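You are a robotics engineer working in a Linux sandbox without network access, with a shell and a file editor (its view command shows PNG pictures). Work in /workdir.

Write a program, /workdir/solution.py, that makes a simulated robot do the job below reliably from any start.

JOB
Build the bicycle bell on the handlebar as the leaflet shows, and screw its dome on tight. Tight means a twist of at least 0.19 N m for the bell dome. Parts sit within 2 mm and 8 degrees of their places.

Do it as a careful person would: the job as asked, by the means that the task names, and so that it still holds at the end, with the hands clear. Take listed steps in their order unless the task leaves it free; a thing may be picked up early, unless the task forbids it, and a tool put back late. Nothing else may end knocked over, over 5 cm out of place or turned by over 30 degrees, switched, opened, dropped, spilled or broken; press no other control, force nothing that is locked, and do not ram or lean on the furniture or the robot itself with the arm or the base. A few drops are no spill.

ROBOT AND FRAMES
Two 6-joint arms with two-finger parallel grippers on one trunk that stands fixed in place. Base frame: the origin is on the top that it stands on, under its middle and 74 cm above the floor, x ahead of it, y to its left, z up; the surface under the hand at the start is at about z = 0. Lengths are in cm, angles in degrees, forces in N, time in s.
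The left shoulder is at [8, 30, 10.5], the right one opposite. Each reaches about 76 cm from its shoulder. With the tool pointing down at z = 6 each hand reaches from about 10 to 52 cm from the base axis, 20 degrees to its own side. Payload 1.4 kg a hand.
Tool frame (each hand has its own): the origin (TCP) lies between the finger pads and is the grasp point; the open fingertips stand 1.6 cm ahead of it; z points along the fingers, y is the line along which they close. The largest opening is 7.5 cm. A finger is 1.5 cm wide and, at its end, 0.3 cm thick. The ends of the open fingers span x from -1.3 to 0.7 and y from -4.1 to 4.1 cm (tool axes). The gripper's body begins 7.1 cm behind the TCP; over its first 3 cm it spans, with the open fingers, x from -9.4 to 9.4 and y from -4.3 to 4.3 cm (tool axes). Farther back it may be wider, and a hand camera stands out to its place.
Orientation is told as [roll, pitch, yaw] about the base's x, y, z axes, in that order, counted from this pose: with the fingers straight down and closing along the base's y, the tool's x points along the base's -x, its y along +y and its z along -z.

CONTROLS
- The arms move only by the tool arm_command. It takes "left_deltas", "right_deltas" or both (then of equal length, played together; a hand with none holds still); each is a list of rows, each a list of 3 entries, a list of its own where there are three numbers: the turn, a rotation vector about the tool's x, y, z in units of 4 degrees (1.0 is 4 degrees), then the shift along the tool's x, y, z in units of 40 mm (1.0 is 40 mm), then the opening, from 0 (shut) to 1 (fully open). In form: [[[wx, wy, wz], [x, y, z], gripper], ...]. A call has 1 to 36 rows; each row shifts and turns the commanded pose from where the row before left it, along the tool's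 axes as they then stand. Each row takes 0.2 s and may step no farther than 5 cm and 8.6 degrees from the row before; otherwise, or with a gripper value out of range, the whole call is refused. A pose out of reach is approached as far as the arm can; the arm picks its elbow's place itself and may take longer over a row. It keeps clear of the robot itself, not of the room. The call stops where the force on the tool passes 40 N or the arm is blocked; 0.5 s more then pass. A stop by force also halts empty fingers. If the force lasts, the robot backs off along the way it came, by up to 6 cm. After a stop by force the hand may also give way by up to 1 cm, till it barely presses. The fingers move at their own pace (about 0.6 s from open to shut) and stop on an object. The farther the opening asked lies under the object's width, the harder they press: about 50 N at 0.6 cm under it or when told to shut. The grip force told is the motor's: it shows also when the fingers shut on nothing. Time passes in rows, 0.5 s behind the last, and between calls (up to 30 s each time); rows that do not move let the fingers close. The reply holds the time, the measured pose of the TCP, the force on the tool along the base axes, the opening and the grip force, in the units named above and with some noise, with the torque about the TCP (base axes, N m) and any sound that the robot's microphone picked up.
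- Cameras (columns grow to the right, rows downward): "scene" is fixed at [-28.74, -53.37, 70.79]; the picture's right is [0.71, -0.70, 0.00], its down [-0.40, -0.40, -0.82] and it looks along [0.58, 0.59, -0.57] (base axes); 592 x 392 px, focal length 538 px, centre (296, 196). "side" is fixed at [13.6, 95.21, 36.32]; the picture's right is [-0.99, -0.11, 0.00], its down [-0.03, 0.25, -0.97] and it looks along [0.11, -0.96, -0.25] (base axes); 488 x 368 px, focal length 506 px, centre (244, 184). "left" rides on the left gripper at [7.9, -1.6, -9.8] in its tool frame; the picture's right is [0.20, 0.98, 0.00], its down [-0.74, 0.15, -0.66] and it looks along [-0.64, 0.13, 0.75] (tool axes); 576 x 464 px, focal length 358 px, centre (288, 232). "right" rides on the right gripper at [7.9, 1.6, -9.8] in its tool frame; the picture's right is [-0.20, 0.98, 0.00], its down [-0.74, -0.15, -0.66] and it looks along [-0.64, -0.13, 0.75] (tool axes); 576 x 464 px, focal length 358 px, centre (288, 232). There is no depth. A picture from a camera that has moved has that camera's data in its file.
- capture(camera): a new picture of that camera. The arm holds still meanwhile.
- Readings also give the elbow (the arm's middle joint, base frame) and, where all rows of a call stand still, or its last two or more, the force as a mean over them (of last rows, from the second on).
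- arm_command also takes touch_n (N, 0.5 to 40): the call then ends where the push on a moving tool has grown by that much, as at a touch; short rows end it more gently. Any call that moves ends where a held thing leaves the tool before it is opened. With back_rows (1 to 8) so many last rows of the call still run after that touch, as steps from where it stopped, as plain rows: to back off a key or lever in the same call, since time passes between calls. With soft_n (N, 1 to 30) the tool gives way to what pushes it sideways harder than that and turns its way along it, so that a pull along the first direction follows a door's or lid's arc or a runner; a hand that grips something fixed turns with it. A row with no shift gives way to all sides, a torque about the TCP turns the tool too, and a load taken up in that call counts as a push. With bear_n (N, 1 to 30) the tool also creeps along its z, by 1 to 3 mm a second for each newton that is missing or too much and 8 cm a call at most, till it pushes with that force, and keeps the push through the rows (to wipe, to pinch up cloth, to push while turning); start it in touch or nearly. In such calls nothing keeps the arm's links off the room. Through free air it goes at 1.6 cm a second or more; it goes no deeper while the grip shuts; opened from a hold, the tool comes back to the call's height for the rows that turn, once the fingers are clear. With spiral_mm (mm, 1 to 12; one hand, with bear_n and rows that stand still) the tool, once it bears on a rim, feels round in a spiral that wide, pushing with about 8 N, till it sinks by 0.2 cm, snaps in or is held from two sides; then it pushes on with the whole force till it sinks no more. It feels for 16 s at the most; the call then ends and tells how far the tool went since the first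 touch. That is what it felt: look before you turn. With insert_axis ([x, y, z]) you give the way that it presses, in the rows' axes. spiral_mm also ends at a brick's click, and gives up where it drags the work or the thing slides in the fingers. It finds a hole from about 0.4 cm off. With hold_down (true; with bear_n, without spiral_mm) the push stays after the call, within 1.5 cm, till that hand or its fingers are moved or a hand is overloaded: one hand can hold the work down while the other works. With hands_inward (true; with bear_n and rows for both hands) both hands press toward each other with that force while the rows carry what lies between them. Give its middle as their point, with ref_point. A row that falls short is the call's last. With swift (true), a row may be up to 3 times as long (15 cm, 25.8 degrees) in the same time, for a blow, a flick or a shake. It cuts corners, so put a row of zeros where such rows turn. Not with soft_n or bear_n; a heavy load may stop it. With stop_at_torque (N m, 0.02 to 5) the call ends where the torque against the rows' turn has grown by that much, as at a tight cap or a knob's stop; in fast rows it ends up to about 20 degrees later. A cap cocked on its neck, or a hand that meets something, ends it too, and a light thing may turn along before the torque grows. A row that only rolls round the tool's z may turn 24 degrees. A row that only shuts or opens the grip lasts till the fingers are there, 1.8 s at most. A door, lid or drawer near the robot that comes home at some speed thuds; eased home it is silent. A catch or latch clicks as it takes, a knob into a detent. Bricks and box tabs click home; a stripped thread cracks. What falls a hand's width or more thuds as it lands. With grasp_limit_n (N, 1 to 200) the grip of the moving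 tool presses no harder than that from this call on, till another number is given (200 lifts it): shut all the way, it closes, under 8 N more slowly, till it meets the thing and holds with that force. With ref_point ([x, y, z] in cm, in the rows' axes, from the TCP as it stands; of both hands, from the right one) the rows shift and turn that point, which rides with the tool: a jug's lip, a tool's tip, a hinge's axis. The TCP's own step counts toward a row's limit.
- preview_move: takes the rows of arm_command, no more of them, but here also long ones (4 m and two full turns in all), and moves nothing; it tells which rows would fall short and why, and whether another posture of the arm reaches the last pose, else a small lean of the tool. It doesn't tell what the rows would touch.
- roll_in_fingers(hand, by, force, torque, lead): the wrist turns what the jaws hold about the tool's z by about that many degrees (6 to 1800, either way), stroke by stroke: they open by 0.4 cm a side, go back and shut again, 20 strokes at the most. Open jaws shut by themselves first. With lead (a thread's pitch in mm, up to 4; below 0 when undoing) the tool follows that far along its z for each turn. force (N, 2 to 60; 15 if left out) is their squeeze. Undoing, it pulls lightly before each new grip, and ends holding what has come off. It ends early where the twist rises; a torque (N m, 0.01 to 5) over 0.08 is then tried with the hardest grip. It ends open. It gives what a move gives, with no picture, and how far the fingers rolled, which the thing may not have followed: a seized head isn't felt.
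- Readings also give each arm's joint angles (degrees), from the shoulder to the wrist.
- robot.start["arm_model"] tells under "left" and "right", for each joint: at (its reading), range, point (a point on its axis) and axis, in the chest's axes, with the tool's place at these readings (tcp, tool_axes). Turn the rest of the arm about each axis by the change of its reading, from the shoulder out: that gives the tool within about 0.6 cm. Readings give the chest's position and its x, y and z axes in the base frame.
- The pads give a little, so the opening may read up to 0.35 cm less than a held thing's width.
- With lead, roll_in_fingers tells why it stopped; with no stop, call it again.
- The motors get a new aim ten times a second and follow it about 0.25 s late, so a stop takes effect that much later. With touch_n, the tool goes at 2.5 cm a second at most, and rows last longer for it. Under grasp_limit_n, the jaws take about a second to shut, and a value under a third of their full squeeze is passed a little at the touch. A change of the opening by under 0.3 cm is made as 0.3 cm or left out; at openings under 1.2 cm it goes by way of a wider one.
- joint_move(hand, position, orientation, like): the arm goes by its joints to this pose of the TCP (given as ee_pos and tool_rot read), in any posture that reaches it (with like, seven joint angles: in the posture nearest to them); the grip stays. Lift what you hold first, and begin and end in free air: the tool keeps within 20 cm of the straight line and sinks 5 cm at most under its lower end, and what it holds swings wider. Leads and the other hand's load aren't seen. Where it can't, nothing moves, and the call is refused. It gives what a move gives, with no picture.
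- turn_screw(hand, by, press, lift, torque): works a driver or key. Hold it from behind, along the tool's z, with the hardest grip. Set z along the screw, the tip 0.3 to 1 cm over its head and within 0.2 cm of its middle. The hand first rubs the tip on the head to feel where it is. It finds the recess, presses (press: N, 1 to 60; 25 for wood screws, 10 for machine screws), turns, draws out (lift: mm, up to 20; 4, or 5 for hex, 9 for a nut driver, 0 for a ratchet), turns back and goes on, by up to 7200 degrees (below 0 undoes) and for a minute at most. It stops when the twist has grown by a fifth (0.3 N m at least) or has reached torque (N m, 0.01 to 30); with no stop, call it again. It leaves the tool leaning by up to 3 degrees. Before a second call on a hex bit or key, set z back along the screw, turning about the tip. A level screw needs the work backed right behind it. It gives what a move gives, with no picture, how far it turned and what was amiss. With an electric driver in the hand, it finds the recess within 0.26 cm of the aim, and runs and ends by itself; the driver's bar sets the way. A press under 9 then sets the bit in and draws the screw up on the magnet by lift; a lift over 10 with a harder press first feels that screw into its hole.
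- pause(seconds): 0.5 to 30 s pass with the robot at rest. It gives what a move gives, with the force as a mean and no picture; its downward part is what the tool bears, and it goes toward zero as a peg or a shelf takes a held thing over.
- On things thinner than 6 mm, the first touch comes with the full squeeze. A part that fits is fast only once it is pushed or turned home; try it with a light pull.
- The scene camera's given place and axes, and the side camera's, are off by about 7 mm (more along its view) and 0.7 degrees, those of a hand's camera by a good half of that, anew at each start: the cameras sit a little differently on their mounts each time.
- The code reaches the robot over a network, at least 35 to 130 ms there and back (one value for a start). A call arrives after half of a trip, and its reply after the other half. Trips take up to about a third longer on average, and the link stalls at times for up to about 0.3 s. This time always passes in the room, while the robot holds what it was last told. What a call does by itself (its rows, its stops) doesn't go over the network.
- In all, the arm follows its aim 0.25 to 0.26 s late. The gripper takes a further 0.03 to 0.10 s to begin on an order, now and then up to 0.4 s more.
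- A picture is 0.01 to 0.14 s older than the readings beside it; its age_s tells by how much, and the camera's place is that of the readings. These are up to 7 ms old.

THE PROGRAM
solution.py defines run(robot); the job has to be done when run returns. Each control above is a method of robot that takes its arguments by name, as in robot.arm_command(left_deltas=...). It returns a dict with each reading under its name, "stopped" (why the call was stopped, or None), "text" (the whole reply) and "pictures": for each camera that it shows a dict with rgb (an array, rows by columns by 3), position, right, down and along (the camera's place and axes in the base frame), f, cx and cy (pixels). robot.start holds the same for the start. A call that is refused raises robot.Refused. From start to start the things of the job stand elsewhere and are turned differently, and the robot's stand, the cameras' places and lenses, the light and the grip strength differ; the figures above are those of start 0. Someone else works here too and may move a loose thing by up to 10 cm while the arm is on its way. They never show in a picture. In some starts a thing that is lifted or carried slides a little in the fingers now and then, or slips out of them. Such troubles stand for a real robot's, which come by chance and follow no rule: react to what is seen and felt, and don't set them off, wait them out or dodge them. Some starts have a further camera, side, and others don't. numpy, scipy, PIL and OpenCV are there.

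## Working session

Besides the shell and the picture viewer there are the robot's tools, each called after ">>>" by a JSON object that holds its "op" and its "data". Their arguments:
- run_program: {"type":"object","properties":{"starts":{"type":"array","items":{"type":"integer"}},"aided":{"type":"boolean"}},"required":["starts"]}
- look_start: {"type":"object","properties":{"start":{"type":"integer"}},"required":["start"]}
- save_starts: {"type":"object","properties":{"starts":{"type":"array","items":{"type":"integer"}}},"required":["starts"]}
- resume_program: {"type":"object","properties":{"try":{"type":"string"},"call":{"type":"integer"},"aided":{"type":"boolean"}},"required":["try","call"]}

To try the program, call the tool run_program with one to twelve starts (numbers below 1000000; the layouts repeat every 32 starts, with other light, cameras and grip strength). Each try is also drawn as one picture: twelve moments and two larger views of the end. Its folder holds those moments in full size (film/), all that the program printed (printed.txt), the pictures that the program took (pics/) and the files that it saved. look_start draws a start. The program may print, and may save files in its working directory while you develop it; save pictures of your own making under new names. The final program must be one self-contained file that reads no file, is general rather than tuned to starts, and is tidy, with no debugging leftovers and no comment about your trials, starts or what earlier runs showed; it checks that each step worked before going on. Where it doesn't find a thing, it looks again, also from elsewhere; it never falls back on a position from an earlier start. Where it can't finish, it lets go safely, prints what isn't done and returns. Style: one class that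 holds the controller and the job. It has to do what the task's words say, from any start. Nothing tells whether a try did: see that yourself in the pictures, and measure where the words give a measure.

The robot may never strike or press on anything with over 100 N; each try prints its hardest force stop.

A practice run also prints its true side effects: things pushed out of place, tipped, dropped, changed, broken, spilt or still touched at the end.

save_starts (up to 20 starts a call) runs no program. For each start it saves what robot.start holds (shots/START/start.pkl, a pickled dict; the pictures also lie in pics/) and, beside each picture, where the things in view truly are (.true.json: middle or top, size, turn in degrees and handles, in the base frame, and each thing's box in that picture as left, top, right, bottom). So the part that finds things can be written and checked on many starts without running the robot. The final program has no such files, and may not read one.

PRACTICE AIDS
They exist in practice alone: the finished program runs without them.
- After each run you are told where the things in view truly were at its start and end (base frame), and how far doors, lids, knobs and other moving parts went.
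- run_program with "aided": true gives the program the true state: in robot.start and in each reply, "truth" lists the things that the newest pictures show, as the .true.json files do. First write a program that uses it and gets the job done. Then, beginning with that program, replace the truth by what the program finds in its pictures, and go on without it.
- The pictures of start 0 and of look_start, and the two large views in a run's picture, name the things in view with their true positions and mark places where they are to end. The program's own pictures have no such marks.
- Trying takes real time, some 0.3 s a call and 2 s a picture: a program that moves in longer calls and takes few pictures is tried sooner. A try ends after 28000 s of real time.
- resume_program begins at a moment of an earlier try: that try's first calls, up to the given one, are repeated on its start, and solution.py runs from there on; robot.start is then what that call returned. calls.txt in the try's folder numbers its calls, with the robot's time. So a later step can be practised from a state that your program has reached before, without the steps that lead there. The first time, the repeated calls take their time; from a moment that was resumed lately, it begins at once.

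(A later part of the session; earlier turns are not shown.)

```bash
cd /workdir/dev; cat p5_job.py | sed -n 1,520p
```

```text
# ------------------------------------------------------------------------------------------------ job

import sys; sys.path.insert(0, '/workdir/dev'); np.set_printoptions(linewidth=200, suppress=True, precision=2)  # dbg
HOVER, CLOSE = 3.5, 1.3  # how high over a grasp or a seat the hand stops to look
PARKING = (17, -15, 14)  # the stance of an idle hand
OPEN_HAND, IDLE_ARM = finger_shape(WIDEST), shape(disc(9, 0, 40, 'plain', step=9))
APART = 6  # how far from the meeting a hand begins and ends a hand-over
ADRIFT = [.5, .5, 1, .5, .5, .5]  # how far a calibrated hand may still be turned and shifted
LIFT = 1.2  # how much higher the hand turns back on the dome, so as to pass the lever's thumb pad
HIDDEN = .15  # where less than this share of a part can show, it is taken to lie as it was last seen
STEP = .22  # the length of a step when feeling downward
PULL = np.array([1, 1, 1, .25, .25, 0])  # how far the command is led aside meanwhile, at the most
CHECKS = ('dome', 'bridge', 'gear', 'striker', 'lever')  # in this order: a bridge astray would keep the striker up
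TIGHT = .19  # N m; the twist is read with the wrist's friction in it, so it is taken to twice that


class Trouble(Exception):
    """A step didn't come off, and may be tried again."""


class Failure(Exception):
    """The job can't be finished."""


TROUBLES = Trouble, LookupError, ValueError  # a search may also be left with nothing to choose from


class BellBuilder:
    """Moves the two arms, keeps track of where things are, and builds the bell."""

    def __init__(self, robot):
        self.robot = robot
        self.reading = robot.start
        self.arms = {hand: arm_model(robot.start, hand) for hand in HANDS}
        self.active = HANDS[0]
        self.places = {}
        self.last_known = dict.fromkeys(PARTS, np.eye(4))
        self.checked = set()
        self.sightings = []
        self.tried = []
        self.glimpses = []
        self.fixtures = shape(
            prism(oblong(150, 150), -5, 0, 'plain', step=50), disc(6.5, 0, 12, 'plain'), disc(3.5, 12, 90, 'plain'),
            *[disc(4.3, 0, 35, 'plain', arm.foot[:2]) for arm in self.arms.values()])
        self.table = None
        self.dome_twist = 0

    def say(self, *a): getattr(self.robot, 'say', print)(f'{self.reading["time_s"]:6.1f} #{getattr(self.robot, "n", 0)}', *[np.round(x, 2) if isinstance(x, (float, np.floating, np.ndarray)) else x for x in a])  # dbg
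    # -- moving

    def joints(self, hand):
        return np.array(self.reading[hand + '_joint angles'])[JOINTS]

    def width(self, hand):
        return self.reading[hand + '_gripper_width']

    def holds(self, hand):
        """Tells whether something keeps the fingers from closing as far as they are told."""
        return self.width(hand) > self.arms[hand].opening + .2

    def correction(self, hand, q):
        """From where the tool is read to where it truly is, at these joint readings."""
        arm = self.arms[hand]
        return arm.drift @ forward(arm, q + arm.offsets)[0] @ inv(forward(arm, q)[0])

    def tool(self, hand):
        return self.correction(hand, self.joints(hand)) @ read_tool(self.reading, hand)

    def rows(self, hand, path):
        arm, way = self.arms[hand], np.r_[[self.tool(hand)], path]
        aims = inv(self.correction(hand, inverse(arm, way)[0] - arm.offsets)) @ way
        steps = twist(inv(aims[:-1]) @ aims[1:]) / 4
        return [[step[:3].tolist(), step[3:].tolist(), arm.opening / WIDEST] for step in steps]

    def command(self, hand, rows, **options):
        self.active = hand
        try:
            self.reading = self.robot.arm_command(**{hand + '_deltas': rows}, **options)
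        except self.robot.Refused as refusal:
            raise Trouble(f'a move was refused: {refusal}')
        return self.reading['stopped']

    def stay(self, hand, count=1, **options):
        return self.command(hand, [[[0, 0, 0], [0, 0, 0], self.arms[hand].opening / WIDEST]] * count, **options)

    def along(self, hand, path):
        """How far along a path the hand is."""
        return norm(gap(path, self.tool(hand)) * [.3, .3, .3, 1, 1, 1], axis=1).argmin()

    def follow(self, hand, path, **options):
        """Moves through these poses, passing over those out of reach.

        A stop is a trouble, unless an option asks for it: then True is returned.
        """
        self.arms[hand].parked = False
        while len(path):
            way = np.r_[between(self.tool(hand), path[0], 4.), path[1:]]
            stopped = self.command(hand, self.rows(hand, way[:36]), **options)
            done = self.along(hand, way[:36]) + 2 if 'out of reach' in self.reading['text'] else 36
            if 'out of reach' in self.reading['text']: self.say('SHORT', done, len(way), self.joints(hand))  # dbg
            path = way[max(done, len(way) - len(path) + 1):]
            if self.arms[hand].held and not self.holds(hand):
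                raise Trouble(f'the {self.arms[hand].held.name} has slipped out of the fingers')
            if stopped and options:
                return True
            if stopped or not options and norm(self.reading[hand + '_force']) > 15:
                raise Trouble(stopped or f'the {hand} hand has run into something')

    def move(self, hand, goal, step=1.):
        self.follow(hand, between(self.tool(hand), goal, step))

    def draw_back(self, hand):
        tool = self.tool(hand)
        self.follow(hand, through([tool, drawn(tool, RISE), drawn(tool, HOVER)], .8))

    def settle(self, hand, goal, within=.05, tries=4):
        """Moves to a pose in free air, and makes up for what the soft joints leave."""
        for _ in range(tries):
            self.move(hand, goal, .6)
            miss = gap(goal, self.tool(hand))
            if norm(miss[3:5]) < within and abs(miss[5]) < 3 * within and norm(miss[:3]) < 1:
                break
            if norm(self.reading[hand + '_force']) > 6:
                raise Trouble(f'the {hand} hand is caught on something')

    def lower(self, hand, goal, past=0.):
        """Comes down onto a pose, or so far past it, in small steps; the joints stick if they have to reverse.

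        Where the hand bears on something first, it eases off. Returns how high over the pose it got to.
        """
        pull, lag = np.zeros(6), 0
        while lag < 2:
            here = self.tool(hand)
            miss = gap(goal, here)
            if miss[5] > past - .05:
                self.say('lower free', miss)  # dbg
                return -miss[5]
            step = np.clip(pull + miss / 2, -PULL, PULL) - pull
            pull, step[5] = pull + step, max(.6 * (miss[5] - past) - .04, -STEP)
            self.move(hand, nudged(here, step))
            sunk = (here - self.tool(hand))[2, 3]
            lag -= step[5] + sunk
            if sunk < .06 and self.reading[hand + '_force'][2] > 3.5:
                break
        here = self.tool(hand)
        self.say('lower bears', gap(goal, here), lag, self.reading[hand + '_force'][2])  # dbg
        self.move(hand, shifted(here, Z * np.clip(lag - .1, 0, .7)))
        return (here - goal)[2, 3]

    def skim(self, hand, *poses):
        """Moves gently through poses just over the table."""
        if self.follow(hand, through([self.tool(hand), *poses], .5), touch_n=9):
            raise Trouble(f'the {hand} hand has run into something')

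    def grip(self, hand, opening, **options):
        self.arms[hand].opening = min(opening, WIDEST)
        self.stay(hand, **options)

    def placed(self, *but):
        return [(SHAPES[name], T) for name, T in self.places.items() if name not in but]

    def obstacles(self, hand, *but):
        """What a hand has to keep clear of; the other one will be parked, unless it holds a part."""
        other = partner(hand)
        beside = (whole_hand(self.tool(other), self.width(other)) if self.arms[other].held else
                  [(IDLE_ARM, pose(shift=carry(self.stance(other, *PARKING), Z * TIP)))])
        return [(self.fixtures, np.eye(4)), *beside, *self.placed(*but)]

    def room(self, hand, tools, opening, *but, enough=3.):
        return hand_room(tools, opening, self.obstacles(hand, *but), enough)

    def can_hold(self, hand, place):
        """Tells whether the hand can bring its part to this place, as it holds it now."""
        arm = self.arms[hand]
        tool = place @ inv(arm.held.T)
        return inverse(arm, tool)[1] > 1 and self.room(hand, tool, arm.held.width + .15, enough=1) > -.25

    def raised(self, hand, T, height):
        """T lifted to this height, if lower, and leaning outward as far as the arm needs for that."""
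        arm = self.arms[hand]
        outward = unit((T[:3, 3] - arm.foot) * [1, 1, 0])
        leans = np.outer(np.arange(0, 44, 4), np.cross(outward, Z))
        poses = nudged(T, np.c_[leans, np.tile(Z * max(height - T[2, 3], 0), (len(leans), 1))])
        q, spare = inverse(arm, poses)
        best = np.minimum(spare, 2).argmax()
        return (poses[best], q[best]) if spare[best] > -1 else (T, inverse(arm, T)[0])

    def route(self, hand, here, goal, back, height):
        """A way that keeps to this height, and leaves and nears low poses so far along the fingers."""
        start, end = (backed(T, back * (T[2, 3] < 9)) for T in (here, goal))
        (a, q_a), (b, q_b) = self.raised(hand, start, height), self.raised(hand, end, height)
        way = forward(self.arms[hand], np.linspace(q_a, q_b, 41))[0]
        size = np.abs(twist(inv(way[:-1]) @ way[1:]))
        count = int(40 * max(norm(size[:, :3], axis=1).max() / 7, norm(size[:, 3:], axis=1).max() / 3.5)) + 1
        way = forward(self.arms[hand], np.linspace(q_a, q_b, count + 1)[1:])[0]
        return np.concatenate([through([here, start, a], 1.5), way, through([b, end, goal], 1.5)])

    def lack(self, hand, way):
        """How much room the hand, its load and the joints lack along a way; near its ends less will do."""
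        arm = self.arms[hand]
        room = self.room(hand, way, max(arm.opening, self.width(hand)))
        if arm.held:
            load = carry(way @ arm.held.T, SHAPES[arm.held.name].points[::15])
            room = np.minimum(room, clearance(load, self.obstacles(hand)))
        wanted = np.minimum(*(.3 * norm(way[:, :3, 3] - way[end, :3, 3], axis=1) + room[end] - .2 for end in (0, -1)))
        return ((wanted.clip(max=2) - room).clip(0) + 3 * (wanted.clip(max=.7) - room).clip(0)
                + (-inverse(arm, way)[1] / 4).clip(0, 1))

    def bent(self, hand, way):
        """A way, bent at random where it lacks room, as far as that frees it."""
        dice, lack = np.random.default_rng(0), self.lack(hand, way)
        for _ in range(150):
            if lack.max() < .6:
                break
            peak, width = np.clip(lack.argmax() + dice.integers(-2, 3), 1, len(way) - 2), dice.integers(4, 20)
            flanks = max(peak - width, 0), peak, min(peak + width, len(way) - 1)
            bump = np.outer(np.interp(range(len(way)), flanks, (0, 1, 0)), dice.normal(0, (3, 3, 3, 1, 1, 1)))
            other = np.r_[way[:1], through(nudged(way, bump), 1.4)]
            freed = self.lack(hand, other)
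            if norm(freed) < norm(lack):
                way, lack = other, freed
        self.say('bent', _, lack.max(), len(way))  # dbg
        return way[1:]

    def travel(self, hand, goal):
        """Goes to a pose in free air by the lowest way that keeps clear."""
        self.arms[hand].drift = np.eye(4)
        here, routes = self.tool(hand), []
        for back, height in product((0, 5), (0, 6, 9, 13, 16, 20)):
            path = self.route(hand, here, goal, back, height)
            probes = np.r_[[here], through([here, *path], 1.)]
            routes.append((self.lack(hand, probes).max(), len(routes), path, probes))
            if routes[-1][0] == 0:
                break
        lack, _, path, probes = min(routes)
        if lack > .5: self.say('tight route', np.array([r[0] for r in routes]))  # dbg
        self.follow(hand, self.bent(hand, probes) if lack > 1 else path)

    def stance(self, hand, radius, bearing, height, lean=0, roll=0):
        """A tool pose told from the arm's foot; bearing and roll count toward the robot's middle."""
        foot = self.arms[hand].foot
        inward = -np.sign(foot[1])
        return (pose(Z * bearing * inward, foot) @ pose(-Y * lean, [radius, 0, height])
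                @ pose(Z * roll * inward) @ DOWN)

    def park(self, hand):
        if not self.arms[hand].parked:
            self.travel(hand, self.stance(hand, *PARKING))
            self.arms[hand].parked = True

    def go(self, hand, goal):
        """Travels with one hand, the other being out of the way."""
        arm = self.arms[hand]
        self.park(partner(hand))
        self.travel(hand, goal)
        if 'would meet' in self.reading['text'] and norm(gap(goal, self.tool(hand)) * [.2, .2, .2, 1, 1, 1]) > 1.5:
            arm.balks.append(inverse(arm, goal)[0])
            raise Trouble(f'the robot is in the way of its {hand} arm')

    # -- looking

    def look(self, hand):
        pic = picture(self.robot.capture(camera=hand)['pictures'][hand], self.arms[hand].tinge)
        pic.hand, pic.q, pic.read = hand, self.joints(hand), read_tool(self.reading, hand)
        pic.fingers = finger_shape(self.width(hand))
        return self.repose(pic)

    def aim(self, hand, tool):
        """Brings the open hand to a pose for a picture, or as near to it as the arm gets."""
        self.tried.append(tool)
        self.arms[hand].opening = WIDEST
        self.park(partner(hand))
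        self.travel(hand, tool)

    def repose(self, pic):
        """Brings the place of a picture's camera up to date with the calibration."""
        pic.tool = self.correction(pic.hand, pic.q) @ pic.read
        pic.T, pic.screens = pic.tool @ self.arms[pic.hand].mount, [(pic.fingers, pic.tool)]
        return pic

    def sight(self, name, pic):
        """Tells whether a picture shows the bell, or the board, and keeps what it shows for the calibration."""
        spread = [3, 3, 10, 3, 3, 2]
        finds = [search(name, pic, blob, UPRIGHT, 0, spread) for blob in blobs(pic, name)[:2]]
        finds += [locate(SHAPES[name], self.places[name], pic, spread)] if name in self.places else []
        found = max(finds, key=merit, default=None)
        if not found or found.match < LOOKS[name].match or found.share < .3:
            return False
        doubt = 9 * inv(found.sureness + .01 * np.eye(6)) + np.diag(np.square([.3, .3, .3, .12, .12, .12]))
        self.sightings.append(NS(name=name, hand=pic.hand, q=pic.q, merit=found.match * found.share,
                                 T=inv(self.correction(pic.hand, pic.q)) @ found.T,
                                 weight=np.linalg.cholesky(inv(doubt)).T))
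        return True

    def calibrate(self):
        """Finds the joints' zero errors under which the bell and the board show level, and the bell at one place."""
        def misses(unknown):
            self.arms['left'].offsets, self.arms['right'].offsets = unknown[:6], unknown[6:12]
            self.places['bell'] = pose(Z * unknown[12], [*unknown[13:], TABLE_TO_FLOOR])
            out = [unknown[:12]]
            for seen in self.sightings:
                T = self.correction(seen.hand, seen.q) @ seen.T
                if seen.name == 'board':
                    self.places['board'] = pose(Z * heading(T[:3, 0]), T[:3, 3] * [1, 1, 0])
                miss = seen.weight @ gap(self.places[seen.name], T)
                out.append(miss / (1 + miss @ miss / 16) ** .4)
            return np.concatenate(out)

        self.sightings.sort(key=lambda seen: seen.merit)
        for bell in [seen.T for seen in self.sightings if seen.name == 'bell'][-1:]:
            guess = np.r_[np.zeros(12), heading(bell[:3, 0]), bell[:2, 3]]
            misses(least_squares(misses, guess, xtol=1e-3, ftol=1e-3).x)

    def stand(self, name, spot):
        """The height of the part's stand on the board if it is at this spot, else 0."""
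        if name not in STANDS or 'board' not in self.places:
            return 0
        return STANDS[name][2] * (norm(np.abs(carry(inv(self.places['board']), spot)[:2]) - STANDS[name][:2]) < 1.5)

    def floor(self, name, spot):
        """The height of what a part at this spot would lie on."""
        heights = np.arange(0, 2.2, .05)
        column = (spot * [1, 1, 0] + np.outer(heights, Z))[:, None]
        return heights[clearance(column, self.placed('leaflet', *PARTS)) < .02].max(initial=self.stand(name, spot))

    def grounded(self, name, T, way=Z):
        """T set straight if it is near a way that the part may lie, and moved along this way till it rests."""
        for rest in LOOKS[name].rests:
            up = T[:3, :3] @ lying(name, rest)[2, :3]
            if angle(up, Z) < 5:
                T = nudged(T, np.r_[np.degrees(np.cross(up, Z)), 0, 0, 0])
        points, way, stand = carry(T, SHAPES[name].points[::3]), way / way[2], self.stand(name, T[:3, 3])
        if stand and T[2, 2] > .99:
            return shifted(T, way * (stand - points[:, 2].min()))
        rises, ground = np.arange(-1.2, 1, .02), [(self.fixtures, np.eye(4)), *self.placed(name, 'leaflet')]
        free = clearance(points + np.outer(rises, way)[:, None], ground, .1) > -.08
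        to_table = -points[:, 2].min() * (points[:, 2].min() < .6)
        return shifted(T, way * min(rises[1:][free[1:] & ~free[:-1]] + .07, key=abs, default=to_table))

    def spot(self, name, pic, rests=None, least=0.):
        """Looks for a loose part anywhere in a picture; returns its merit if that is over the least."""
        others, finds = self.placed(name, 'board'), []
        for blob in blobs(pic, name)[:6]:
            if not hidden([(self.fixtures, np.eye(4)), *others], pic.T[:3, 3], blob.spot[None] + Z * .3, .25)[0]:
                for rest in rests or LOOKS[name].rests:
                    level = search(name, pic, blob, rest, self.floor(name, blob.spot), [4, 4, 15, 2, 2, .4], others)
                    leaning = fit(SHAPES[name], level.T, pic, [20, 20, 20, 2, 2, .6], WIDE, others)
                    leaning.match *= .8  # the freer fit has to be clearly better
                    finds += [level, leaning]
                best = max(finds, key=lambda found: merit(found) + .04 * (found.T[2, 2] > .9))
                self.glimpses.append(best)
                self.say('   rests', name, np.array([merit(f) for f in finds]), least)  # dbg
                if merit(best) > max(due_match(name, best.T), least):
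                    self.places[name] = self.grounded(name, best.T, best.T[:3, 3] - pic.T[:3, 3])
                    self.say('spotted', name, best.match, best.share, twist(best.T))  # dbg
                    return merit(best)

    def spot_astray(self, name, pic):
        """Looks for a part that lies anyhow on the bell's base."""
        middle, look = self.places['bell'][:3, 3] + Z * .7, LOOKS[name]
        patch = NS(pixel=project(pic, middle), scale=3 / look.span * pic.f / norm(middle - pic.T[:3, 3]))
        best = max((search(name, pic, patch, rest, TABLE_TO_FLOOR + rise, [15, 15, 15, 2, 2, .4], self.placed(name))
                    for rest in look.rests for rise in (0, .8)), key=merit)
        self.say('astray', name, best.match, best.share, twist(inv(self.places['bell']) @ best.T))  # dbg
        self.robot.show(pic, [(name, best.T), ('bell', self.places['bell'])], 'astray')  # dbg
        if merit(best) > look.match:
            self.places[name] = self.grounded(name, best.T, best.T[:3, 3] - pic.T[:3, 3])
            return True

    def in_view(self, hand, tool):
        """How well the hand's camera would show each point of the table from this pose."""
        lens = self.arms[hand].lens
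        lens.T = tool @ self.arms[hand].mount
        shown = framed(lens, project(lens, self.table), 30)
        shown[shown] = ~hidden([(OPEN_HAND, tool), *self.placed(*PARTS, 'board')], lens.T[:3, 3], self.table[shown], .8)
        return shown * np.minimum(26 / norm(self.table - lens.T[:3, 3], axis=1), 1) ** 3

    def near(self, place, distance):
        """How near each point of the table is to a place, from 1 down to 0."""
        return np.exp(-norm((self.table - place[:3, 3])[:, :2], axis=1) / distance)

    def repeats(self, tools):
        """How often a hand has been sent to each of these poses to look for a part or to take it."""
        misses = (np.abs(tools - T) for T in self.tried)
        return sum((norm(miss[..., :3, 3], axis=-1) < 1) & (miss[..., :3, :3] < .3).all((-1, -2)) for miss in misses)

    def find(self, names, doubt):
        """Looks about until these parts are spotted, first where the doubt about the table is greatest."""
        views = []
        for hand in HANDS * any(name not in self.places for name in names):
            tools = np.array([self.stance(hand, radius, bearing, height, lean, roll)
                              for (radius, height, lean), bearing, roll in product(
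                                  ((19, 13, 0), (27, 12, 0), (35, 10, 0), (43, 11, 20), (50, 12, 35)),
                                  range(-45, 91, 15), (-80, 0, 80))])
            tools = tools[(inverse(self.arms[hand], tools)[1] > 3) & (self.room(hand, tools, WIDEST) > 2)]
            views += [NS(hand=hand, tool=tool, shows=self.in_view(hand, tool) / (1 + self.repeats(tool)))
                      for tool in tools]
        for _ in range(30):
            if all(name in self.places for name in names):
                break
            views.sort(key=lambda view: view.shows @ doubt * (.6 if self.arms[view.hand].parked else 1))
            view = views.pop()
            self.aim(view.hand, view.tool)
            pic = self.view_near(view.hand, pose(shift=self.table[(view.shows * doubt).argmax()]))
            doubt = doubt * (1 - .85 * view.shows)
            for name in names:
                if name not in self.places:
                    self.spot(name, pic)

    def survey(self):
        """Measures the cameras' and the joints' errors, and finds what the same pictures show."""
        pics, outlooks = [], []
        for turn, hand in product((0, -15, 10), HANDS):
            if sum(pic.shows_bell for pic in pics if pic.hand == hand) < 3:
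                self.aim(hand, self.stance(hand, 25, 0, 24, 55))
                outlooks.append(self.look(hand))
                self.arms[hand].mount = camera_on_tool(outlooks[-1])
                for radius, bearing, roll in ((24, 30, 0), (26, 60, 0), (30, 55, -70), (30, 35, 70), (28, 40, 110)):
                    self.aim(hand, self.stance(hand, radius, bearing + turn, 15, 0, roll))
                    pics.append(self.look(hand))
                    self.sight('board', pics[-1])
                    pics[-1].shows_bell = self.sight('bell', pics[-1])
                self.calibrate()
                for pic in pics:
                    pic.shows_bell = pic.shows_bell or self.sight('bell', self.repose(pic))
                self.calibrate()
        if 'bell' not in self.places:
            raise Failure('the base of the bell is not to be seen')
        bell, (across, along) = self.places['bell'], BENCH
        self.places['leaflet'] = find_leaflet(
            [picture(self.robot.start['pictures']['scene']), *map(self.repose, outlooks + pics)], bell)
        walls = ((across + 50, -49), (across + 50, 49), (0, along + 55), (0, -along - 55))
        self.fixtures = shape(self.fixtures,
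                              *[prism(oblong(50, 50, at=at), -10, 90, 'plain', T=bell, step=50) for at in walls])
        self.table = carry(bell, np.mgrid[-across:across:3, -along:along:3, -6:-5].reshape(3, -1).T)
        unseen = np.prod([1 - .85 * self.in_view(pic.hand, pic.tool) for pic in pics], 0) * self.near(bell, 25)
        self.find(['board'], unseen * self.near(bell @ pose(shift=Y * 25), 10))
        for name in PARTS:
            best = 0
            for pic in pics:
                if best < 1.25 * LOOKS[name].match:
                    best = self.spot(name, pic, least=best) or best
        self.find(PARTS, unseen)
        return True

    # -- planning

    def efforts(self, hand, name, poses, slacks):
        """How awkward each grasp is on a part in each of these poses and like yaws; the more so if it was tried.

        The joints' limits, the tilt, the room beside the fingers, and the camera's sight and room count.
        """
        part, arm = PARTS[name], self.arms[hand]
        tools = (poses[:, None] @ pose(np.outer(part.alike, Z)))[:, :, None] @ part.grasps.tools
        tilt, effort = angle(tools[..., :3, 2], -Z), np.full(tools.shape[:3], np.inf)
        for width in set(part.grasps.widths):
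            k = (tilt < 45) & (part.grasps.widths == width) & (norm(tools[..., :3, 3] - arm.foot, axis=-1) < 60)
            if k.any():
                hovers = shifted(tools[k], Z * HOVER), drawn(tools[k], HOVER)
                spare = inverse(arm, np.array([tools[k], *hovers]))[1].min(0)
                k[k], spare = spare > 3, spare[spare > 3] - 1.5
                places, way = poses[np.nonzero(k)[0]], np.array([tools[k], drawn(tools[k], RISE)])
                room = np.min([hand_room(inv(places) @ way, width + SLACK, [(SHAPES[name], np.eye(4))], 1.2),
                               *[self.room(hand, way, width + slack, name, enough=1.2) for slack in slacks]], (0, 1))
                eyes = [carry(drawn(tools[k], back), arm.mount[:3, 3]) for back in (1, HOVER)]
                blind = sum(hidden(self.placed(name), eye, places[:, :3, 3] + Z * .7, .2) for eye in eyes)
                effort[k] = (2 / spare + (tilt[k] / 35) ** 2 + np.exp(np.minimum(-room / .1, 20))
                             + 4 * blind * (places[:, 2, 3] < 4))
        repeats = self.repeats(tools)
        return effort + repeats * (np.minimum(effort, 5) + repeats / 2)

    def rate(self, name, poses, *slacks):
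        """The same for both hands and the best of the like yaws, and the part's poses in that yaw."""
        poses = np.array(poses)
        effort = np.array([self.efforts(hand, name, poses, slacks) for hand in HANDS])
        return effort.min(2), poses[:, None] @ pose(np.multiply.outer(np.take(PARTS[name].alike, effort.argmin(2)), Z))

    def free_spots(self, name):
        """Free spots on the table: two that both hands reach, and one for each."""
        spots = np.mgrid[10:44:1.5, -40:40:1.5, 0:1].reshape(3, -1).T
        columns = spots[:, None] + np.outer((.5, 2, 5), Z)
        free = np.minimum(clearance(columns, self.placed(name), 12), norm(spots, axis=1) - 8)
        strain = [np.maximum(np.abs(norm(spots - arm.foot, axis=1) - 32) - 7, 0) for arm in self.arms.values()]
        chosen = []
        for needed in ((1, 1), (1, 1), (1, 0), (0, 1)):
            ease = np.sqrt(free.clip(0)) - .15 * (needed @ np.array(strain)) - .005 * np.abs(spots[:, 1])
            chosen.append(spots[ease.argmax()])
            free = free * (norm(spots - chosen[-1], axis=1) > 4)
        return chosen

    def resting_place(self, hand):
        """A free spot for the held part, which lies upright there if the grasp allows."""
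        arm, name = self.arms[hand], self.arms[hand].held.name
        spins = pose(np.outer(PARTS[name].alike, Z))
        lays = np.concatenate([lying(name, rest) @ spins for rest in LOOKS[name].rests])
        lay = lays[np.maximum(angle((lays @ inv(arm.held.T))[:, :3, 2], -Z), 38).argmin()]
        places = np.array([pose(Z * yaw, spot) @ lay for spot in self.free_spots(name) for yaw in range(0, 360, 15)])
        tools = places @ inv(arm.held.T)
        spare = np.minimum(inverse(arm, tools)[1], inverse(arm, shifted(tools, Z * HOVER))[1])
        room = self.room(hand, tools, arm.held.width + RELEASE, enough=1)
        return places[(np.minimum(spare, 12) + 20 * room + np.repeat((4, 4, 0, 0), len(places) // 4)).argmax()]

    def plan(self, name):
        """The first leg of the easiest way to the seat.

        The part may be put down to be taken anew, or handed over in the air to be turned upright.
        Returns None if there is no way.
        """
        part = PARTS[name]
        stops = [self.places[name], self.places['bell'] @ part.seat]
        ratings = [self.rate(name, stops[:1], SLACK), self.rate(name, stops[1:], 0, RELEASE)]
        for detour in (False, True):
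            if detour:
                stops += [pose(Z * yaw, spot) for spot in self.free_spots(name)
                          for yaw in range(0, LOOKS[name].yaws, 30)]
                ratings.append(self.rate(name, stops[2:], SLACK))
            effort, places = (np.concatenate(rated, 1) for rated in zip(*ratings))
            effort[:, 1, ~part.grasps.seats] = np.inf
```

```bash
cd /workdir/dev; cat p5_job.py | sed -n 520,930p
```

```text
            effort[:, 1, ~part.grasps.seats] = np.inf
            to_go = np.where(np.arange(len(stops)) == 1, 0, np.inf)
            for _ in range(3 * detour):
                to_go = np.minimum(to_go, 1 + (effort + (effort + to_go[:, None]).min(1, keepdims=True)).min((0, 2)))
            total = effort[:, :1] + effort + to_go[:, None]
            total[:, 0] = np.inf
            if total.min() < 2.5:
                break
        for h, g in zip(*np.unravel_index(effort[:, 0].argsort(axis=None)[:40], effort[:, 0].shape)):
            if effort[h, 0, g] + 5 < total.min():
                handing = takeovers(name, part.grasps.tools[g], part.grasps.widths[g])[2]
                total[h, 0, g] = effort[h, 0, g] + 5 + 2 * np.sort(handing)[:5].mean() ** 2
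        if total.min() > 40:
            self.say('no plan', total.min(), effort[:, 0].min())  # dbg
            return None
        h, stop, g = np.unravel_index(total.argmin(), total.shape)
        self.say('plan', name, HANDS[h], 'stop', stop, 'total', total.min(), 'efforts', effort[h, 0, g], effort[h, stop, g], 'pick', twist(places[h, 0, g] @ part.grasps.tools[g] @ inv(DOWN)), 'put', twist(places[h, stop, g] @ part.grasps.tools[g] @ inv(DOWN)), 'w', part.grasps.widths[g])  # dbg
        return NS(hand=HANDS[h], width=part.grasps.widths[g], grasp=part.grasps.tools[g], goal=places[h, stop, g],
                  taking=inv(stops[0]) @ places[h, 0, g] @ part.grasps.tools[g], effort=effort[h, 0, g],
                  hands_over=stop == 0, seats=stop == 1)

    def pinches(self, name):
        """Yields rough grasps that can draw a part into the open: the effort, hand, opening, pose and shift."""
        points = carry(self.places[name], SHAPES[name].points[::10])
        middle = np.r_[(points.min(0) + points.max(0))[:2] / 2, points[:, 2].min()]
        leans = pose(np.outer(np.linspace(-38, 38, 9), Y)) @ backed(DOWN, TIP)
        leans = shifted(leans, Z * (.1 - carry(leans, hull_points(0))[..., 2:].min(1)))
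        leans = np.concatenate([shifted(leans, X * ahead) for ahead in np.arange(-3, 3.1, .5)])
        things = self.placed(name)
        for frame, hand, length in product(pose(np.outer(range(0, 360, 15), Z), middle), HANDS, (-7, -4, 4, 7)):
            arm, tools, shift = self.arms[hand], frame @ leans, frame[:3, 0] * length
            x, y, z = np.moveaxis(carry(inv(tools), points), -1, 0)
            caught = ((z < TIP) & (x < .5) & (x > np.interp(z, *FINGER[:, :2].T))).mean(1)
            opening = min(2 * np.abs(y).max() + 1.5, WIDEST)
            if clearance(points + Z * .2 + np.outer(np.linspace(0, 1, 8), shift)[:, None], things).min() > 0:
                ways = shifted(tools, np.outer((0, .5, 1), shift)[:, None] + Z * .3)
                ways = np.r_[ways, [drawn(ways[-1], back) for back in (RISE, HOVER)]]
                effort = np.where(caught > .04, .15 / (caught + 1e-3) + self.repeats(tools), np.inf)
                for step, width in ((0, 1), *product(range(len(ways)), [opening])):
                    k = effort < 60
                    effort[k] += np.exp(np.minimum(-self.room(hand, ways[step, k], width, name, enough=1) / .1, 20))
                k = effort < 60
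                if k.any():
                    tilt = angle(tools[k, :3, 2], -Z)
                    effort[k] += 2 / inverse(arm, ways[:, k])[1].min(0).clip(.01) + (tilt / 50) ** 2
                    cramped = 6 - clearance(middle + shift + np.outer((0, 5), Z), things, 6)
                    strain = np.abs(norm(middle + shift - arm.foot) - 28) / 20
                    yield effort.min() + cramped / 2 + strain, hand, opening, tools[effort.argmin()], shift

    def meeting_efforts(self, giver, places, grasps):
        """How awkward it is to hand the held part over in these poses, to these grasps."""
        tools = {giver: places @ inv(self.arms[giver].held.T), partner(giver): places @ grasps}
        from_bell = norm(places[:, :2, 3] - self.places['bell'][:2, 3], axis=1)
        effort = places[:, 2, 3] / 8 + 2 * ramp(from_bell, 9, 3)
        for hand, T in tools.items():
            effort[(T[:, 2, 2] > .2) | (angle(T[:, :3, 2], places[:, :3, 3] - self.arms[hand].foot) > 110)] = np.inf
        for (hand, T), back in product(tools.items(), (0, APART)):
            free = effort < 1e4
            effort[free] += np.exp((6 - inverse(self.arms[hand], backed(T[free], back))[1]) / 6)
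        for (hand, T), back in product(tools.items(), (0, APART)):
            free = effort < 1e4
            room = hand_room(backed(T[free], back), 4, [(self.fixtures, np.eye(4)), *self.placed()])
            effort[free] += np.exp(np.minimum((1.5 - room) / .5, 20))
        return effort

    def meeting(self, giver):
        """Where the other hand can take the held part over: its pose in the air, the grasp and the width."""
        held, dice = self.arms[giver].held, np.random.default_rng(0)
        grasps, widths, handing = takeovers(held.name, inv(held.T), held.width)
        giving, points = [(finger_shape(held.width), inv(held.T))], SHAPES[held.name].points[::20]
        eyes = carry(grasps, self.arms[partner(giver)].mount[:3, 3])
        handing += [3 * hidden(giving, eye, points, 0).mean() for eye in eyes]
        k = dice.choice(np.flatnonzero(handing < handing.min() + .7), 20000)
        places = pose(Rotation.from_quat(dice.normal(size=(len(k), 4))).as_rotvec(degrees=True),
                      dice.uniform((14, -20, 5), (42, 20, 24), (len(k), 3)))
        for spread in (3, 2, 1, 0):
            effort = handing[k] + self.meeting_efforts(giver, places, grasps[k])
            best = np.repeat(effort.argsort()[:20], 40)
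            k, places = k[best], nudged(places[best], spread * dice.normal(0, (5, 5, 5, 1, 1, 1), (len(best), 6)))
        self.say('meeting', effort.min(), handing[k[0]], places[0, :3, 3], *[(T[:3, 2].round(1), T[:3, 0].round(1)) for T in (places[0] @ inv(held.T), places[0] @ grasps[k[0]])], widths[k[0]])  # dbg
        if effort.min() > 100:
            raise Trouble(f'the {held.name} cannot be handed over')
        return places[0], grasps[k[0]], widths[k[0]]

    # -- handling

    def correct(self, pic, seen, known):
        """Takes the difference between where a thing is seen and where it is for the hand's error in this posture."""
        arm = self.arms[pic.hand]
        arm.drift = known @ inv(seen) @ arm.drift
        self.repose(pic)

    def anchor(self, name, pic, spread):
        """Corrects the hand's place by the bell or the board; the greater the change, the clearer it has to show."""
        held, known = self.arms[pic.hand].held, self.places[name]
        screens = self.placed('bell', 'board', 'leaflet') + ([(SHAPES[held.name], pic.tool @ held.T)] if held else [])
        found = locate(SHAPES[name], known, pic, spread, screens)
        self.say('anchor', name, found.match, found.share, gap(found.T, known))  # dbg
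        enough = .06 if self.is_on_pin('dome') else .15
        if found.match > LOOKS[name].match * np.clip(norm((found.T - known)[:3, 3]), .35, 1) and found.share > enough:
            self.correct(pic, found.T, known)
            return True

    def view_near(self, hand, place):
        """Takes a picture, and corrects the hand's place by the board and the bell where they are near a place."""
        pic, spread = self.look(hand), [.05, .05, .7, .5, .5, .1]
        for name in ('board', 'bell'):
            known = self.places.get(name)
            if known is not None and clearance(place[None, :3, 3], [(SHAPES[name], known)], 6) < 6:
                if not self.anchor(name, pic, spread) and name == 'board':  # it may have been moved
                    del self.places[name]
                    self.spot(name, pic)
                    self.places.setdefault(name, known)
        return pic

    def check_hold(self, pic):
        """Measures how the part sits in the fingers, and tells whether it is to be seen there.

        How deep it sits is known better by touch than by a picture.
        """
        held, axes = self.arms[pic.hand].held, pic.tool[:3, :3]
        body, before, screens = in_hand(SHAPES[held.name]), pic.tool @ held.T, self.placed('leaflet', 'board')
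        is_dome, loose = held.name == 'dome', [3, 8, 5, .3, .04, .015]
        tight = [.1, .3, .1, .1, .03, .01] if is_dome else [.5, 1, 2, .1, .03, .01]
        found = measure(body, pic, before, tight, loose, screens, axes)
        if is_dome:  # it is held deep enough to slide down without falling
            slid = max((measure(body, pic, shifted(before, -Z * drop), tight, loose, screens, axes)
                        for drop in (.2, .4, .6, .8, 1)), key=lambda found: found.match)
            found = slid if slid.match > found.match + .12 * (self.width(pic.hand) > held.width - .1) else found
        self.say('hold', held.name, found.note[:2], gap(inv(pic.tool) @ found.T, held.T), self.robot.true(held.name, found.T, pic))  # dbg
        if found.match < .6 * due_match(held.name, before):
            tip = carry(pic.tool, Z * TIP)
            starts = [pose(axis * turn, tip) @ shifted(before, -tip)
                      for axis in (axes[:, 1], before[:3, 2]) for turn in range(-48, 49, 12)]
            moved = max((fit(body, slide(body, T, pic, 20, screens)[1], pic, [3, 10, 10, .5, .05, .04], WIDE[2:],
                             screens, T, axes) for T in starts), key=lambda found: found.match)
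            self.say('moved?', moved.match, gap(inv(pic.tool) @ moved.T, held.T))  # dbg
            found = moved if moved.match > found.match + .12 else found
        self.robot.show(pic, [(held.name, found.T), ('bell', self.places['bell'])], 'hold')  # dbg
        held.T = inv(pic.tool) @ found.T
        return found.match > .4 * due_match(held.name, before)

    def measure_again(self, name, pic):
        """Brings a loose part's place up to date by a picture from near by. Returns where it shows in that."""
        before, look = self.places[name], LOOKS[name]
        found = measure(SHAPES[name], pic, before, [1, 1, 10, 1, 1, .1], [8, 8, 10, 1, 1, .4],
                        self.placed(name, 'board'))
        self.say('hover', name, found.note, found.share, gap(found.T, before))  # dbg
        self.robot.show(pic, [(name, found.T)], 'hover')  # dbg
        others = [rest for rest in look.rests if angle(lying(name, rest)[2, :3], found.T[2, :3]) > 20]
        rests = others if found.match > .8 * look.match else None
        if self.spot(name, pic, rests, merit(found) + .03) or found.share < HIDDEN:
            return self.places[name]
        if found.match < .6 * due_match(name, before):
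            raise Trouble(f'the {name} is no longer where it was')
        self.places[name] = self.grounded(name, found.T)
        return found.T

    def drag(self, name, bearable):
        """Pinches a part anyhow and draws it along the table into the open; False if the effort isn't bearable.

        If a last look shows the part at another place than was thought, the hand only draws back.
        """
        effort, hand, opening, tool, shift = min(self.pinches(name), key=lambda way: way[0], default=[np.inf] * 5)
        self.say('drag', name, effort, bearable, hand, opening, shift, twist(tool @ inv(DOWN)) if effort < 99 else '')  # dbg
        if effort > bearable:
            return False
        before, outside = self.places[name], shifted(tool, shift + Z * .3)
        self.tried.append(tool)
        self.arms[hand].opening = opening
        self.go(hand, drawn(outside, HOVER))
        self.view_near(hand, tool)
        self.feel_height(hand, shifted(tool, shift))
        try:
            self.skim(hand, drawn(outside, RISE), outside, shifted(tool, unit(shift) * 3.5 + Z * .3))
            self.measure_again(name, self.view_near(hand, tool))
            off = (self.places[name] - before)[:3, 3] * [1, 1, 0]
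            if norm(off) > .7:
                return True
            self.skim(hand, shifted(tool, off + Z * .3))
            self.lower(hand, shifted(tool, off), .6)
            self.robot.capture(camera=hand)  # dbg
            self.grip(hand, 0, grasp_limit_n=7)
            self.say('dragging', self.width(hand), gap(tool, self.tool(hand)))  # dbg
            self.places[name] = shifted(self.places[name], shift * (self.width(hand) > .1))
            self.move(hand, shifted(self.tool(hand), shift + Z * .2), .5)
            self.grip(hand, opening)
        finally:
            self.follow(hand, through([self.tool(hand), outside, drawn(outside, RISE), drawn(outside, HOVER)], .7))
        self.find_again(name)
        return True

    def close_in(self, name):
        """Brings an open hand over a part, following it if it isn't where it was. Returns the leg of its way."""
        for looks in range(6):
            leg, before = self.plan(name), self.places[name]
            effort = leg.effort * (not self.over_bell(before)) if leg else 120
            if effort > 4 and not looks:
                self.find_again(name)
                continue
            if effort > 4 and self.drag(name, effort / 2):
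                continue
            if not leg:
                raise Trouble(f'the {name} lies out of reach')
            self.tried.append(before @ leg.taking)
            self.arms[leg.hand].opening = opening = min(leg.width + SLACK, WIDEST)
            self.go(leg.hand, drawn(before @ leg.taking, HOVER))
            pic = self.view_near(leg.hand, before)
            seen, place = self.measure_again(name, pic), self.places[name]
            self.correct(pic, pose(shift=seen[:3, 3]), pose(shift=place[:3, 3]))
            room, planned = self.room(leg.hand, np.array([place, before]) @ leg.taking, opening, name)
            miss = gap(place, before)
            if norm(miss[:3]) < 10 and norm(miss[3:]) < 1.5 and room > min(planned, 0) - .1:
                return leg
        raise Trouble(f'the {name} could not be measured')

    def feel_height(self, hand, tool):
        """Learns the hand's true height by touching the nearest flat and free spot with the open fingertips.

        A large error is believed only when a touch at another spot bears it out.
        """
        arm, width, errors = self.arms[hand], self.width(hand), []
        lowest, hover = min(carry(tool, hull_points(width)), key=lambda point: point[2]), drawn(tool, HOVER)
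        asides = np.mgrid[-5:5.1:.5, -5:5.1:.5, 0:1].reshape(3, -1).T
        shifts = np.concatenate([asides + Z * (level - lowest[2]) for level in (0, BOARD_TOP)])
        ground = [(self.fixtures, np.eye(4)), *self.placed('bell', 'leaflet', *PARTS)]
        shifts = shifts[(clearance((lowest + shifts - Z * .5)[:, None], ground) < -.45) & (shifts[:, 2] > -2.5)
                        & (inverse(arm, shifted(hover, shifts * [1, 1, 0]))[1] > 2)
                        & (self.room(hand, shifted(tool, shifts + Z * .5), width, enough=1.2) > .2)]
        while len(shifts) and len(errors) < 3:
            shift = min(shifts, key=norm)
            way = [hover, *shifted(np.array([hover, drawn(tool, CLOSE)]), shift * [1, 1, 0]),
                   drawn(shifted(tool, shift), RISE)]
            is_free = self.room(hand, through(way, .5), width, enough=1.2).min() > .2
            shifts = shifts[norm(shifts - shift, axis=1) > 2.5 * is_free]
            if is_free:
                self.follow(hand, through(way[:3], .7))
                self.settle(hand, way[2], .12, 3)
                self.move(hand, way[3], .4)
                error = -self.lower(hand, shifted(tool, shift), .9)
                self.say('touch', shift, error, 'drift', twist(arm.drift))  # dbg
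                is_right = abs(error) < .4 or abs(error) < 1.2 and any(abs(error - other) < .15 for other in errors)
                arm.drift = shifted(arm.drift, Z * error * is_right)
                if norm(shift[:2]) or not is_right:
                    self.follow(hand, through([self.tool(hand), *way[::-1]], .8))
                if is_right:
                    return
                errors.append(error)
        self.say('no touch')  # dbg

    def pinch(self, hand, width):
        """Shuts the fingers, and tells whether they have met something of this width."""
        self.grip(hand, max(width - .9, 0), grasp_limit_n=200)
        self.say('grip', self.width(hand), self.reading[hand + '_finger_force'])  # dbg
        return abs(self.width(hand) + .15 - width) < .3

    def take(self, name, leg):
        """Comes down round a part and shuts the fingers on it."""
        hand, tool = leg.hand, self.places[name] @ leg.taking
        self.move(hand, shifted(tool, Z * .6), .4)
        if norm(gap(tool, self.tool(hand))[3:5]) > .6:
            raise Trouble(f'the hand does not get to the {name}')
        if self.lower(hand, tool) > (.55 if self.over_bell(tool) and not self.is_on_pin(name) else .3):
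            raise Trouble(f'a finger has come down on something by the {name}')
        if not self.pinch(hand, leg.width):
            raise Trouble(f'the fingers missed the {name}')
        off = twist(inv(self.tool(hand)) @ tool) * [0, 1, 0, 1, 0, 1]
        self.say('off', off)  # dbg
        self.arms[hand].held = NS(name=name, width=self.width(hand), T=pose(off[:3], off[3:]) @ inv(leg.grasp))
        del self.places[name]

    def pick(self, name):
        """Takes a part up, and returns the leg of its way that the grasp is meant for."""
        leg = self.close_in(name)
        hand, before = leg.hand, self.places[name]
        self.feel_height(hand, before @ leg.taking)
        self.move(hand, drawn(before @ leg.taking, CLOSE), .5)
        pic = self.look(hand)
        found = measure(in_hand(SHAPES[name]), pic, before, [.5, .5, 5, .5, .5, .01], [8, 8, 5, .5, .5, .02],
                        self.placed(name, 'board'))
        self.say('close', name, found.note[:2], found.share, gap(found.T, before))  # dbg
        self.robot.show(pic, [(name, found.T)], 'close'); self.say('true', self.robot.true(name, found.T, pic))  # dbg
        if found.share > HIDDEN:
            if found.match < .7 * due_match(name, before):
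                raise Trouble(f'the {name} is not between the fingers')
            self.places[name] = found.T
        self.take(name, leg)
        self.draw_back(hand)
        return leg

    def over_bell(self, T):
        return norm((T - self.places['bell'])[:2, 3]) < 5 and T[2, 3] > TABLE_TO_FLOOR - 1

    def find_again(self, name):
        """Looks for a part anew, first where it was last known to be. At worst, the best glimpse is followed up."""
        bell, self.glimpses = self.places['bell'], []
        self.last_known[name] = self.places.pop(name, self.last_known[name])
        if not self.over_bell(self.last_known[name]):
            self.find([name], .02 + self.near(self.last_known[name], 7))
        if name not in self.places:
            self.places[name] = bell @ PARTS[name].seat
            try:
                is_found = any(self.inspect(name, pic) or self.spot(name, pic) or self.spot_astray(name, pic)
                               for pic in self.views_of(name))
            except Trouble:
                is_found = False
            if not is_found:
                del self.places[name]
                self.find([name], .02 + self.near(bell, 7))
        if name not in self.places:
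            if max(map(merit, self.glimpses), default=0) < .6 * LOOKS[name].match:
                raise Failure(f'the {name} is nowhere to be seen')
            self.places[name] = self.grounded(name, max(self.glimpses, key=merit).T)
            self.say('glimpse', name, max(map(merit, self.glimpses)), twist(self.places[name]))  # dbg

    def let_go(self, hand):
        """Opens the fingers as far as there is room for, so that they don't drag the part along, and draws back."""
        arm, tool = self.arms[hand], self.tool(hand)
        openings = self.width(hand) + .15 + np.linspace(RELEASE, 3 * RELEASE, 5)
        room = np.minimum.accumulate([self.room(hand, tool, opening, enough=1) for opening in openings])
        self.places[arm.held.name], arm.held = tool @ arm.held.T, None
        self.grip(hand, openings[room > np.clip(room[0], .08, .15) - .01].max(initial=openings[0]))
        self.say('release', arm.opening - openings[0], room)  # dbg
        self.draw_back(hand)

    def put_down(self, hand, place):
        """Lays the held part at this place on the table."""
        held = self.arms[hand].held
        goal = place @ inv(held.T)
        self.go(hand, shifted(goal, Z * HOVER))
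        self.check_hold(self.look(hand))
        if self.can_hold(hand, place):
            goal = place @ inv(held.T)
        goal = shifted(goal, -Z * carry(goal @ held.T, SHAPES[held.name].corners)[:, 2].min())
        self.move(hand, shifted(goal, Z * .8))
        self.lower(hand, goal, 1.)
        self.let_go(hand)
        self.places[held.name] = self.grounded(held.name, self.places[held.name])

    def view_partner(self, hand):
        """Corrects the hand's place by a picture of the other hand and of the part that it holds."""
        pic, other = self.look(hand), partner(hand)
        held, tool = self.arms[other].held, self.tool(other)
        body, fingers = in_hand(SHAPES[held.name]), finger_shape(self.width(other), inv(held.T))
        both, place = shape(body, fingers), tool @ held.T
        starts = [place, slide(both, place, pic, 36)[1], slide(body, place, pic, 36, [(fingers, place)])[1]]
        found = max((fit(both, T, pic, [1, 1, 1, .4, .4, .4], reaches, (), place)
                     for T in starts for reaches in (NARROW, WIDE)), key=lambda found: found.match)
        self.say('partner', found.match, found.share, gap(found.T, place))  # dbg
        if found.match > .25:
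            self.correct(pic, found.T, place)
        found = measure(body, pic, place, [1, 1, 1, .05, .05, .05], [3, 3, 3, .2, .2, .2], [(fingers, place)])
        self.say('offered', found.note[:2], found.share, gap(found.T, place))  # dbg
        self.robot.show(pic, [(held.name, found.T), (fingers, place)], 'offered')  # dbg
        if found.match > .7 * LOOKS[held.name].match:
            self.correct(pic, found.T, place)

    def hand_over(self, giver):
        """Passes the held part to the other hand, which lays it down upright."""
        taker, held = partner(giver), self.arms[giver].held
        self.check_hold(self.look(giver))
        place, grasp, width = self.meeting(giver)
        self.go(giver, place @ inv(held.T))
        self.check_hold(self.look(giver))
        place = self.tool(giver) @ held.T
        self.arms[taker].opening = min(width + SLACK, WIDEST)
        self.travel(taker, backed(place @ grasp, APART))
        for back in (HOVER, 1.8):
            self.settle(taker, backed(place @ grasp, back), .1, 2)
            self.view_partner(taker)
        self.robot.snapshot(self)  # dbg
        for back in (0, -.3):
            self.settle(taker, backed(place @ grasp, back), .1, 3)
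            self.robot.capture(camera=taker)  # dbg
            if self.pinch(taker, width):
                break
            self.grip(taker, width + SLACK)
        else:
            raise Trouble(f'the other hand missed the {held.name}')
        taken = NS(name=held.name, width=self.width(taker), T=inv(self.tool(taker)) @ self.tool(giver) @ held.T)
        self.arms[taker].held, self.arms[giver].held = taken, None
        self.grip(giver, held.width + .15 + RELEASE)
        self.move(giver, backed(self.tool(giver), APART), .7)
        if not self.holds(taker):
            raise Trouble(f'the {held.name} fell as it was handed over')
        self.put_down(taker, self.resting_place(taker))

    def miss(self, hand, goal):
        """The step that takes the held part to a pose on the bell, in the bell's frame."""
        return gap(goal, inv(self.places['bell']) @ self.tool(hand) @ self.arms[hand].held.T)

    def view_bell(self, hand):
        """Corrects the hand's place by a picture of the bell, and the hold on a part with it."""
        pic, held = self.look(hand), self.arms[hand].held
        hides_depth = held and held.name == 'dome' and -self.miss(hand, np.eye(4))[5] < POST_TOP - .3
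        if not self.anchor('bell', pic, [.1, .1, .5, .3, .3, .005] if hides_depth else ADRIFT):
            raise Trouble('the base of the bell is not to be seen')
        if held and not self.check_hold(pic):
            raise Trouble(f'the {held.name} is not to be seen in the fingers')
        return pic

    def line_up(self, hand, seat, height, within):
        """Brings the held part over its seat by sight, its underside at this height over the bell's floor."""
        held, over = self.arms[hand].held, shifted(seat, Z * (height - seat[2, 3]))
        for _ in range(4):
            if not self.can_hold(hand, self.places['bell'] @ seat):
                raise Trouble(f'the {held.name} has turned too far in the fingers')
            self.settle(hand, self.places['bell'] @ over @ inv(held.T), within * .7)
            self.view_bell(hand)
            miss = self.miss(hand, over)
            self.say('line up', height, miss)  # dbg
```

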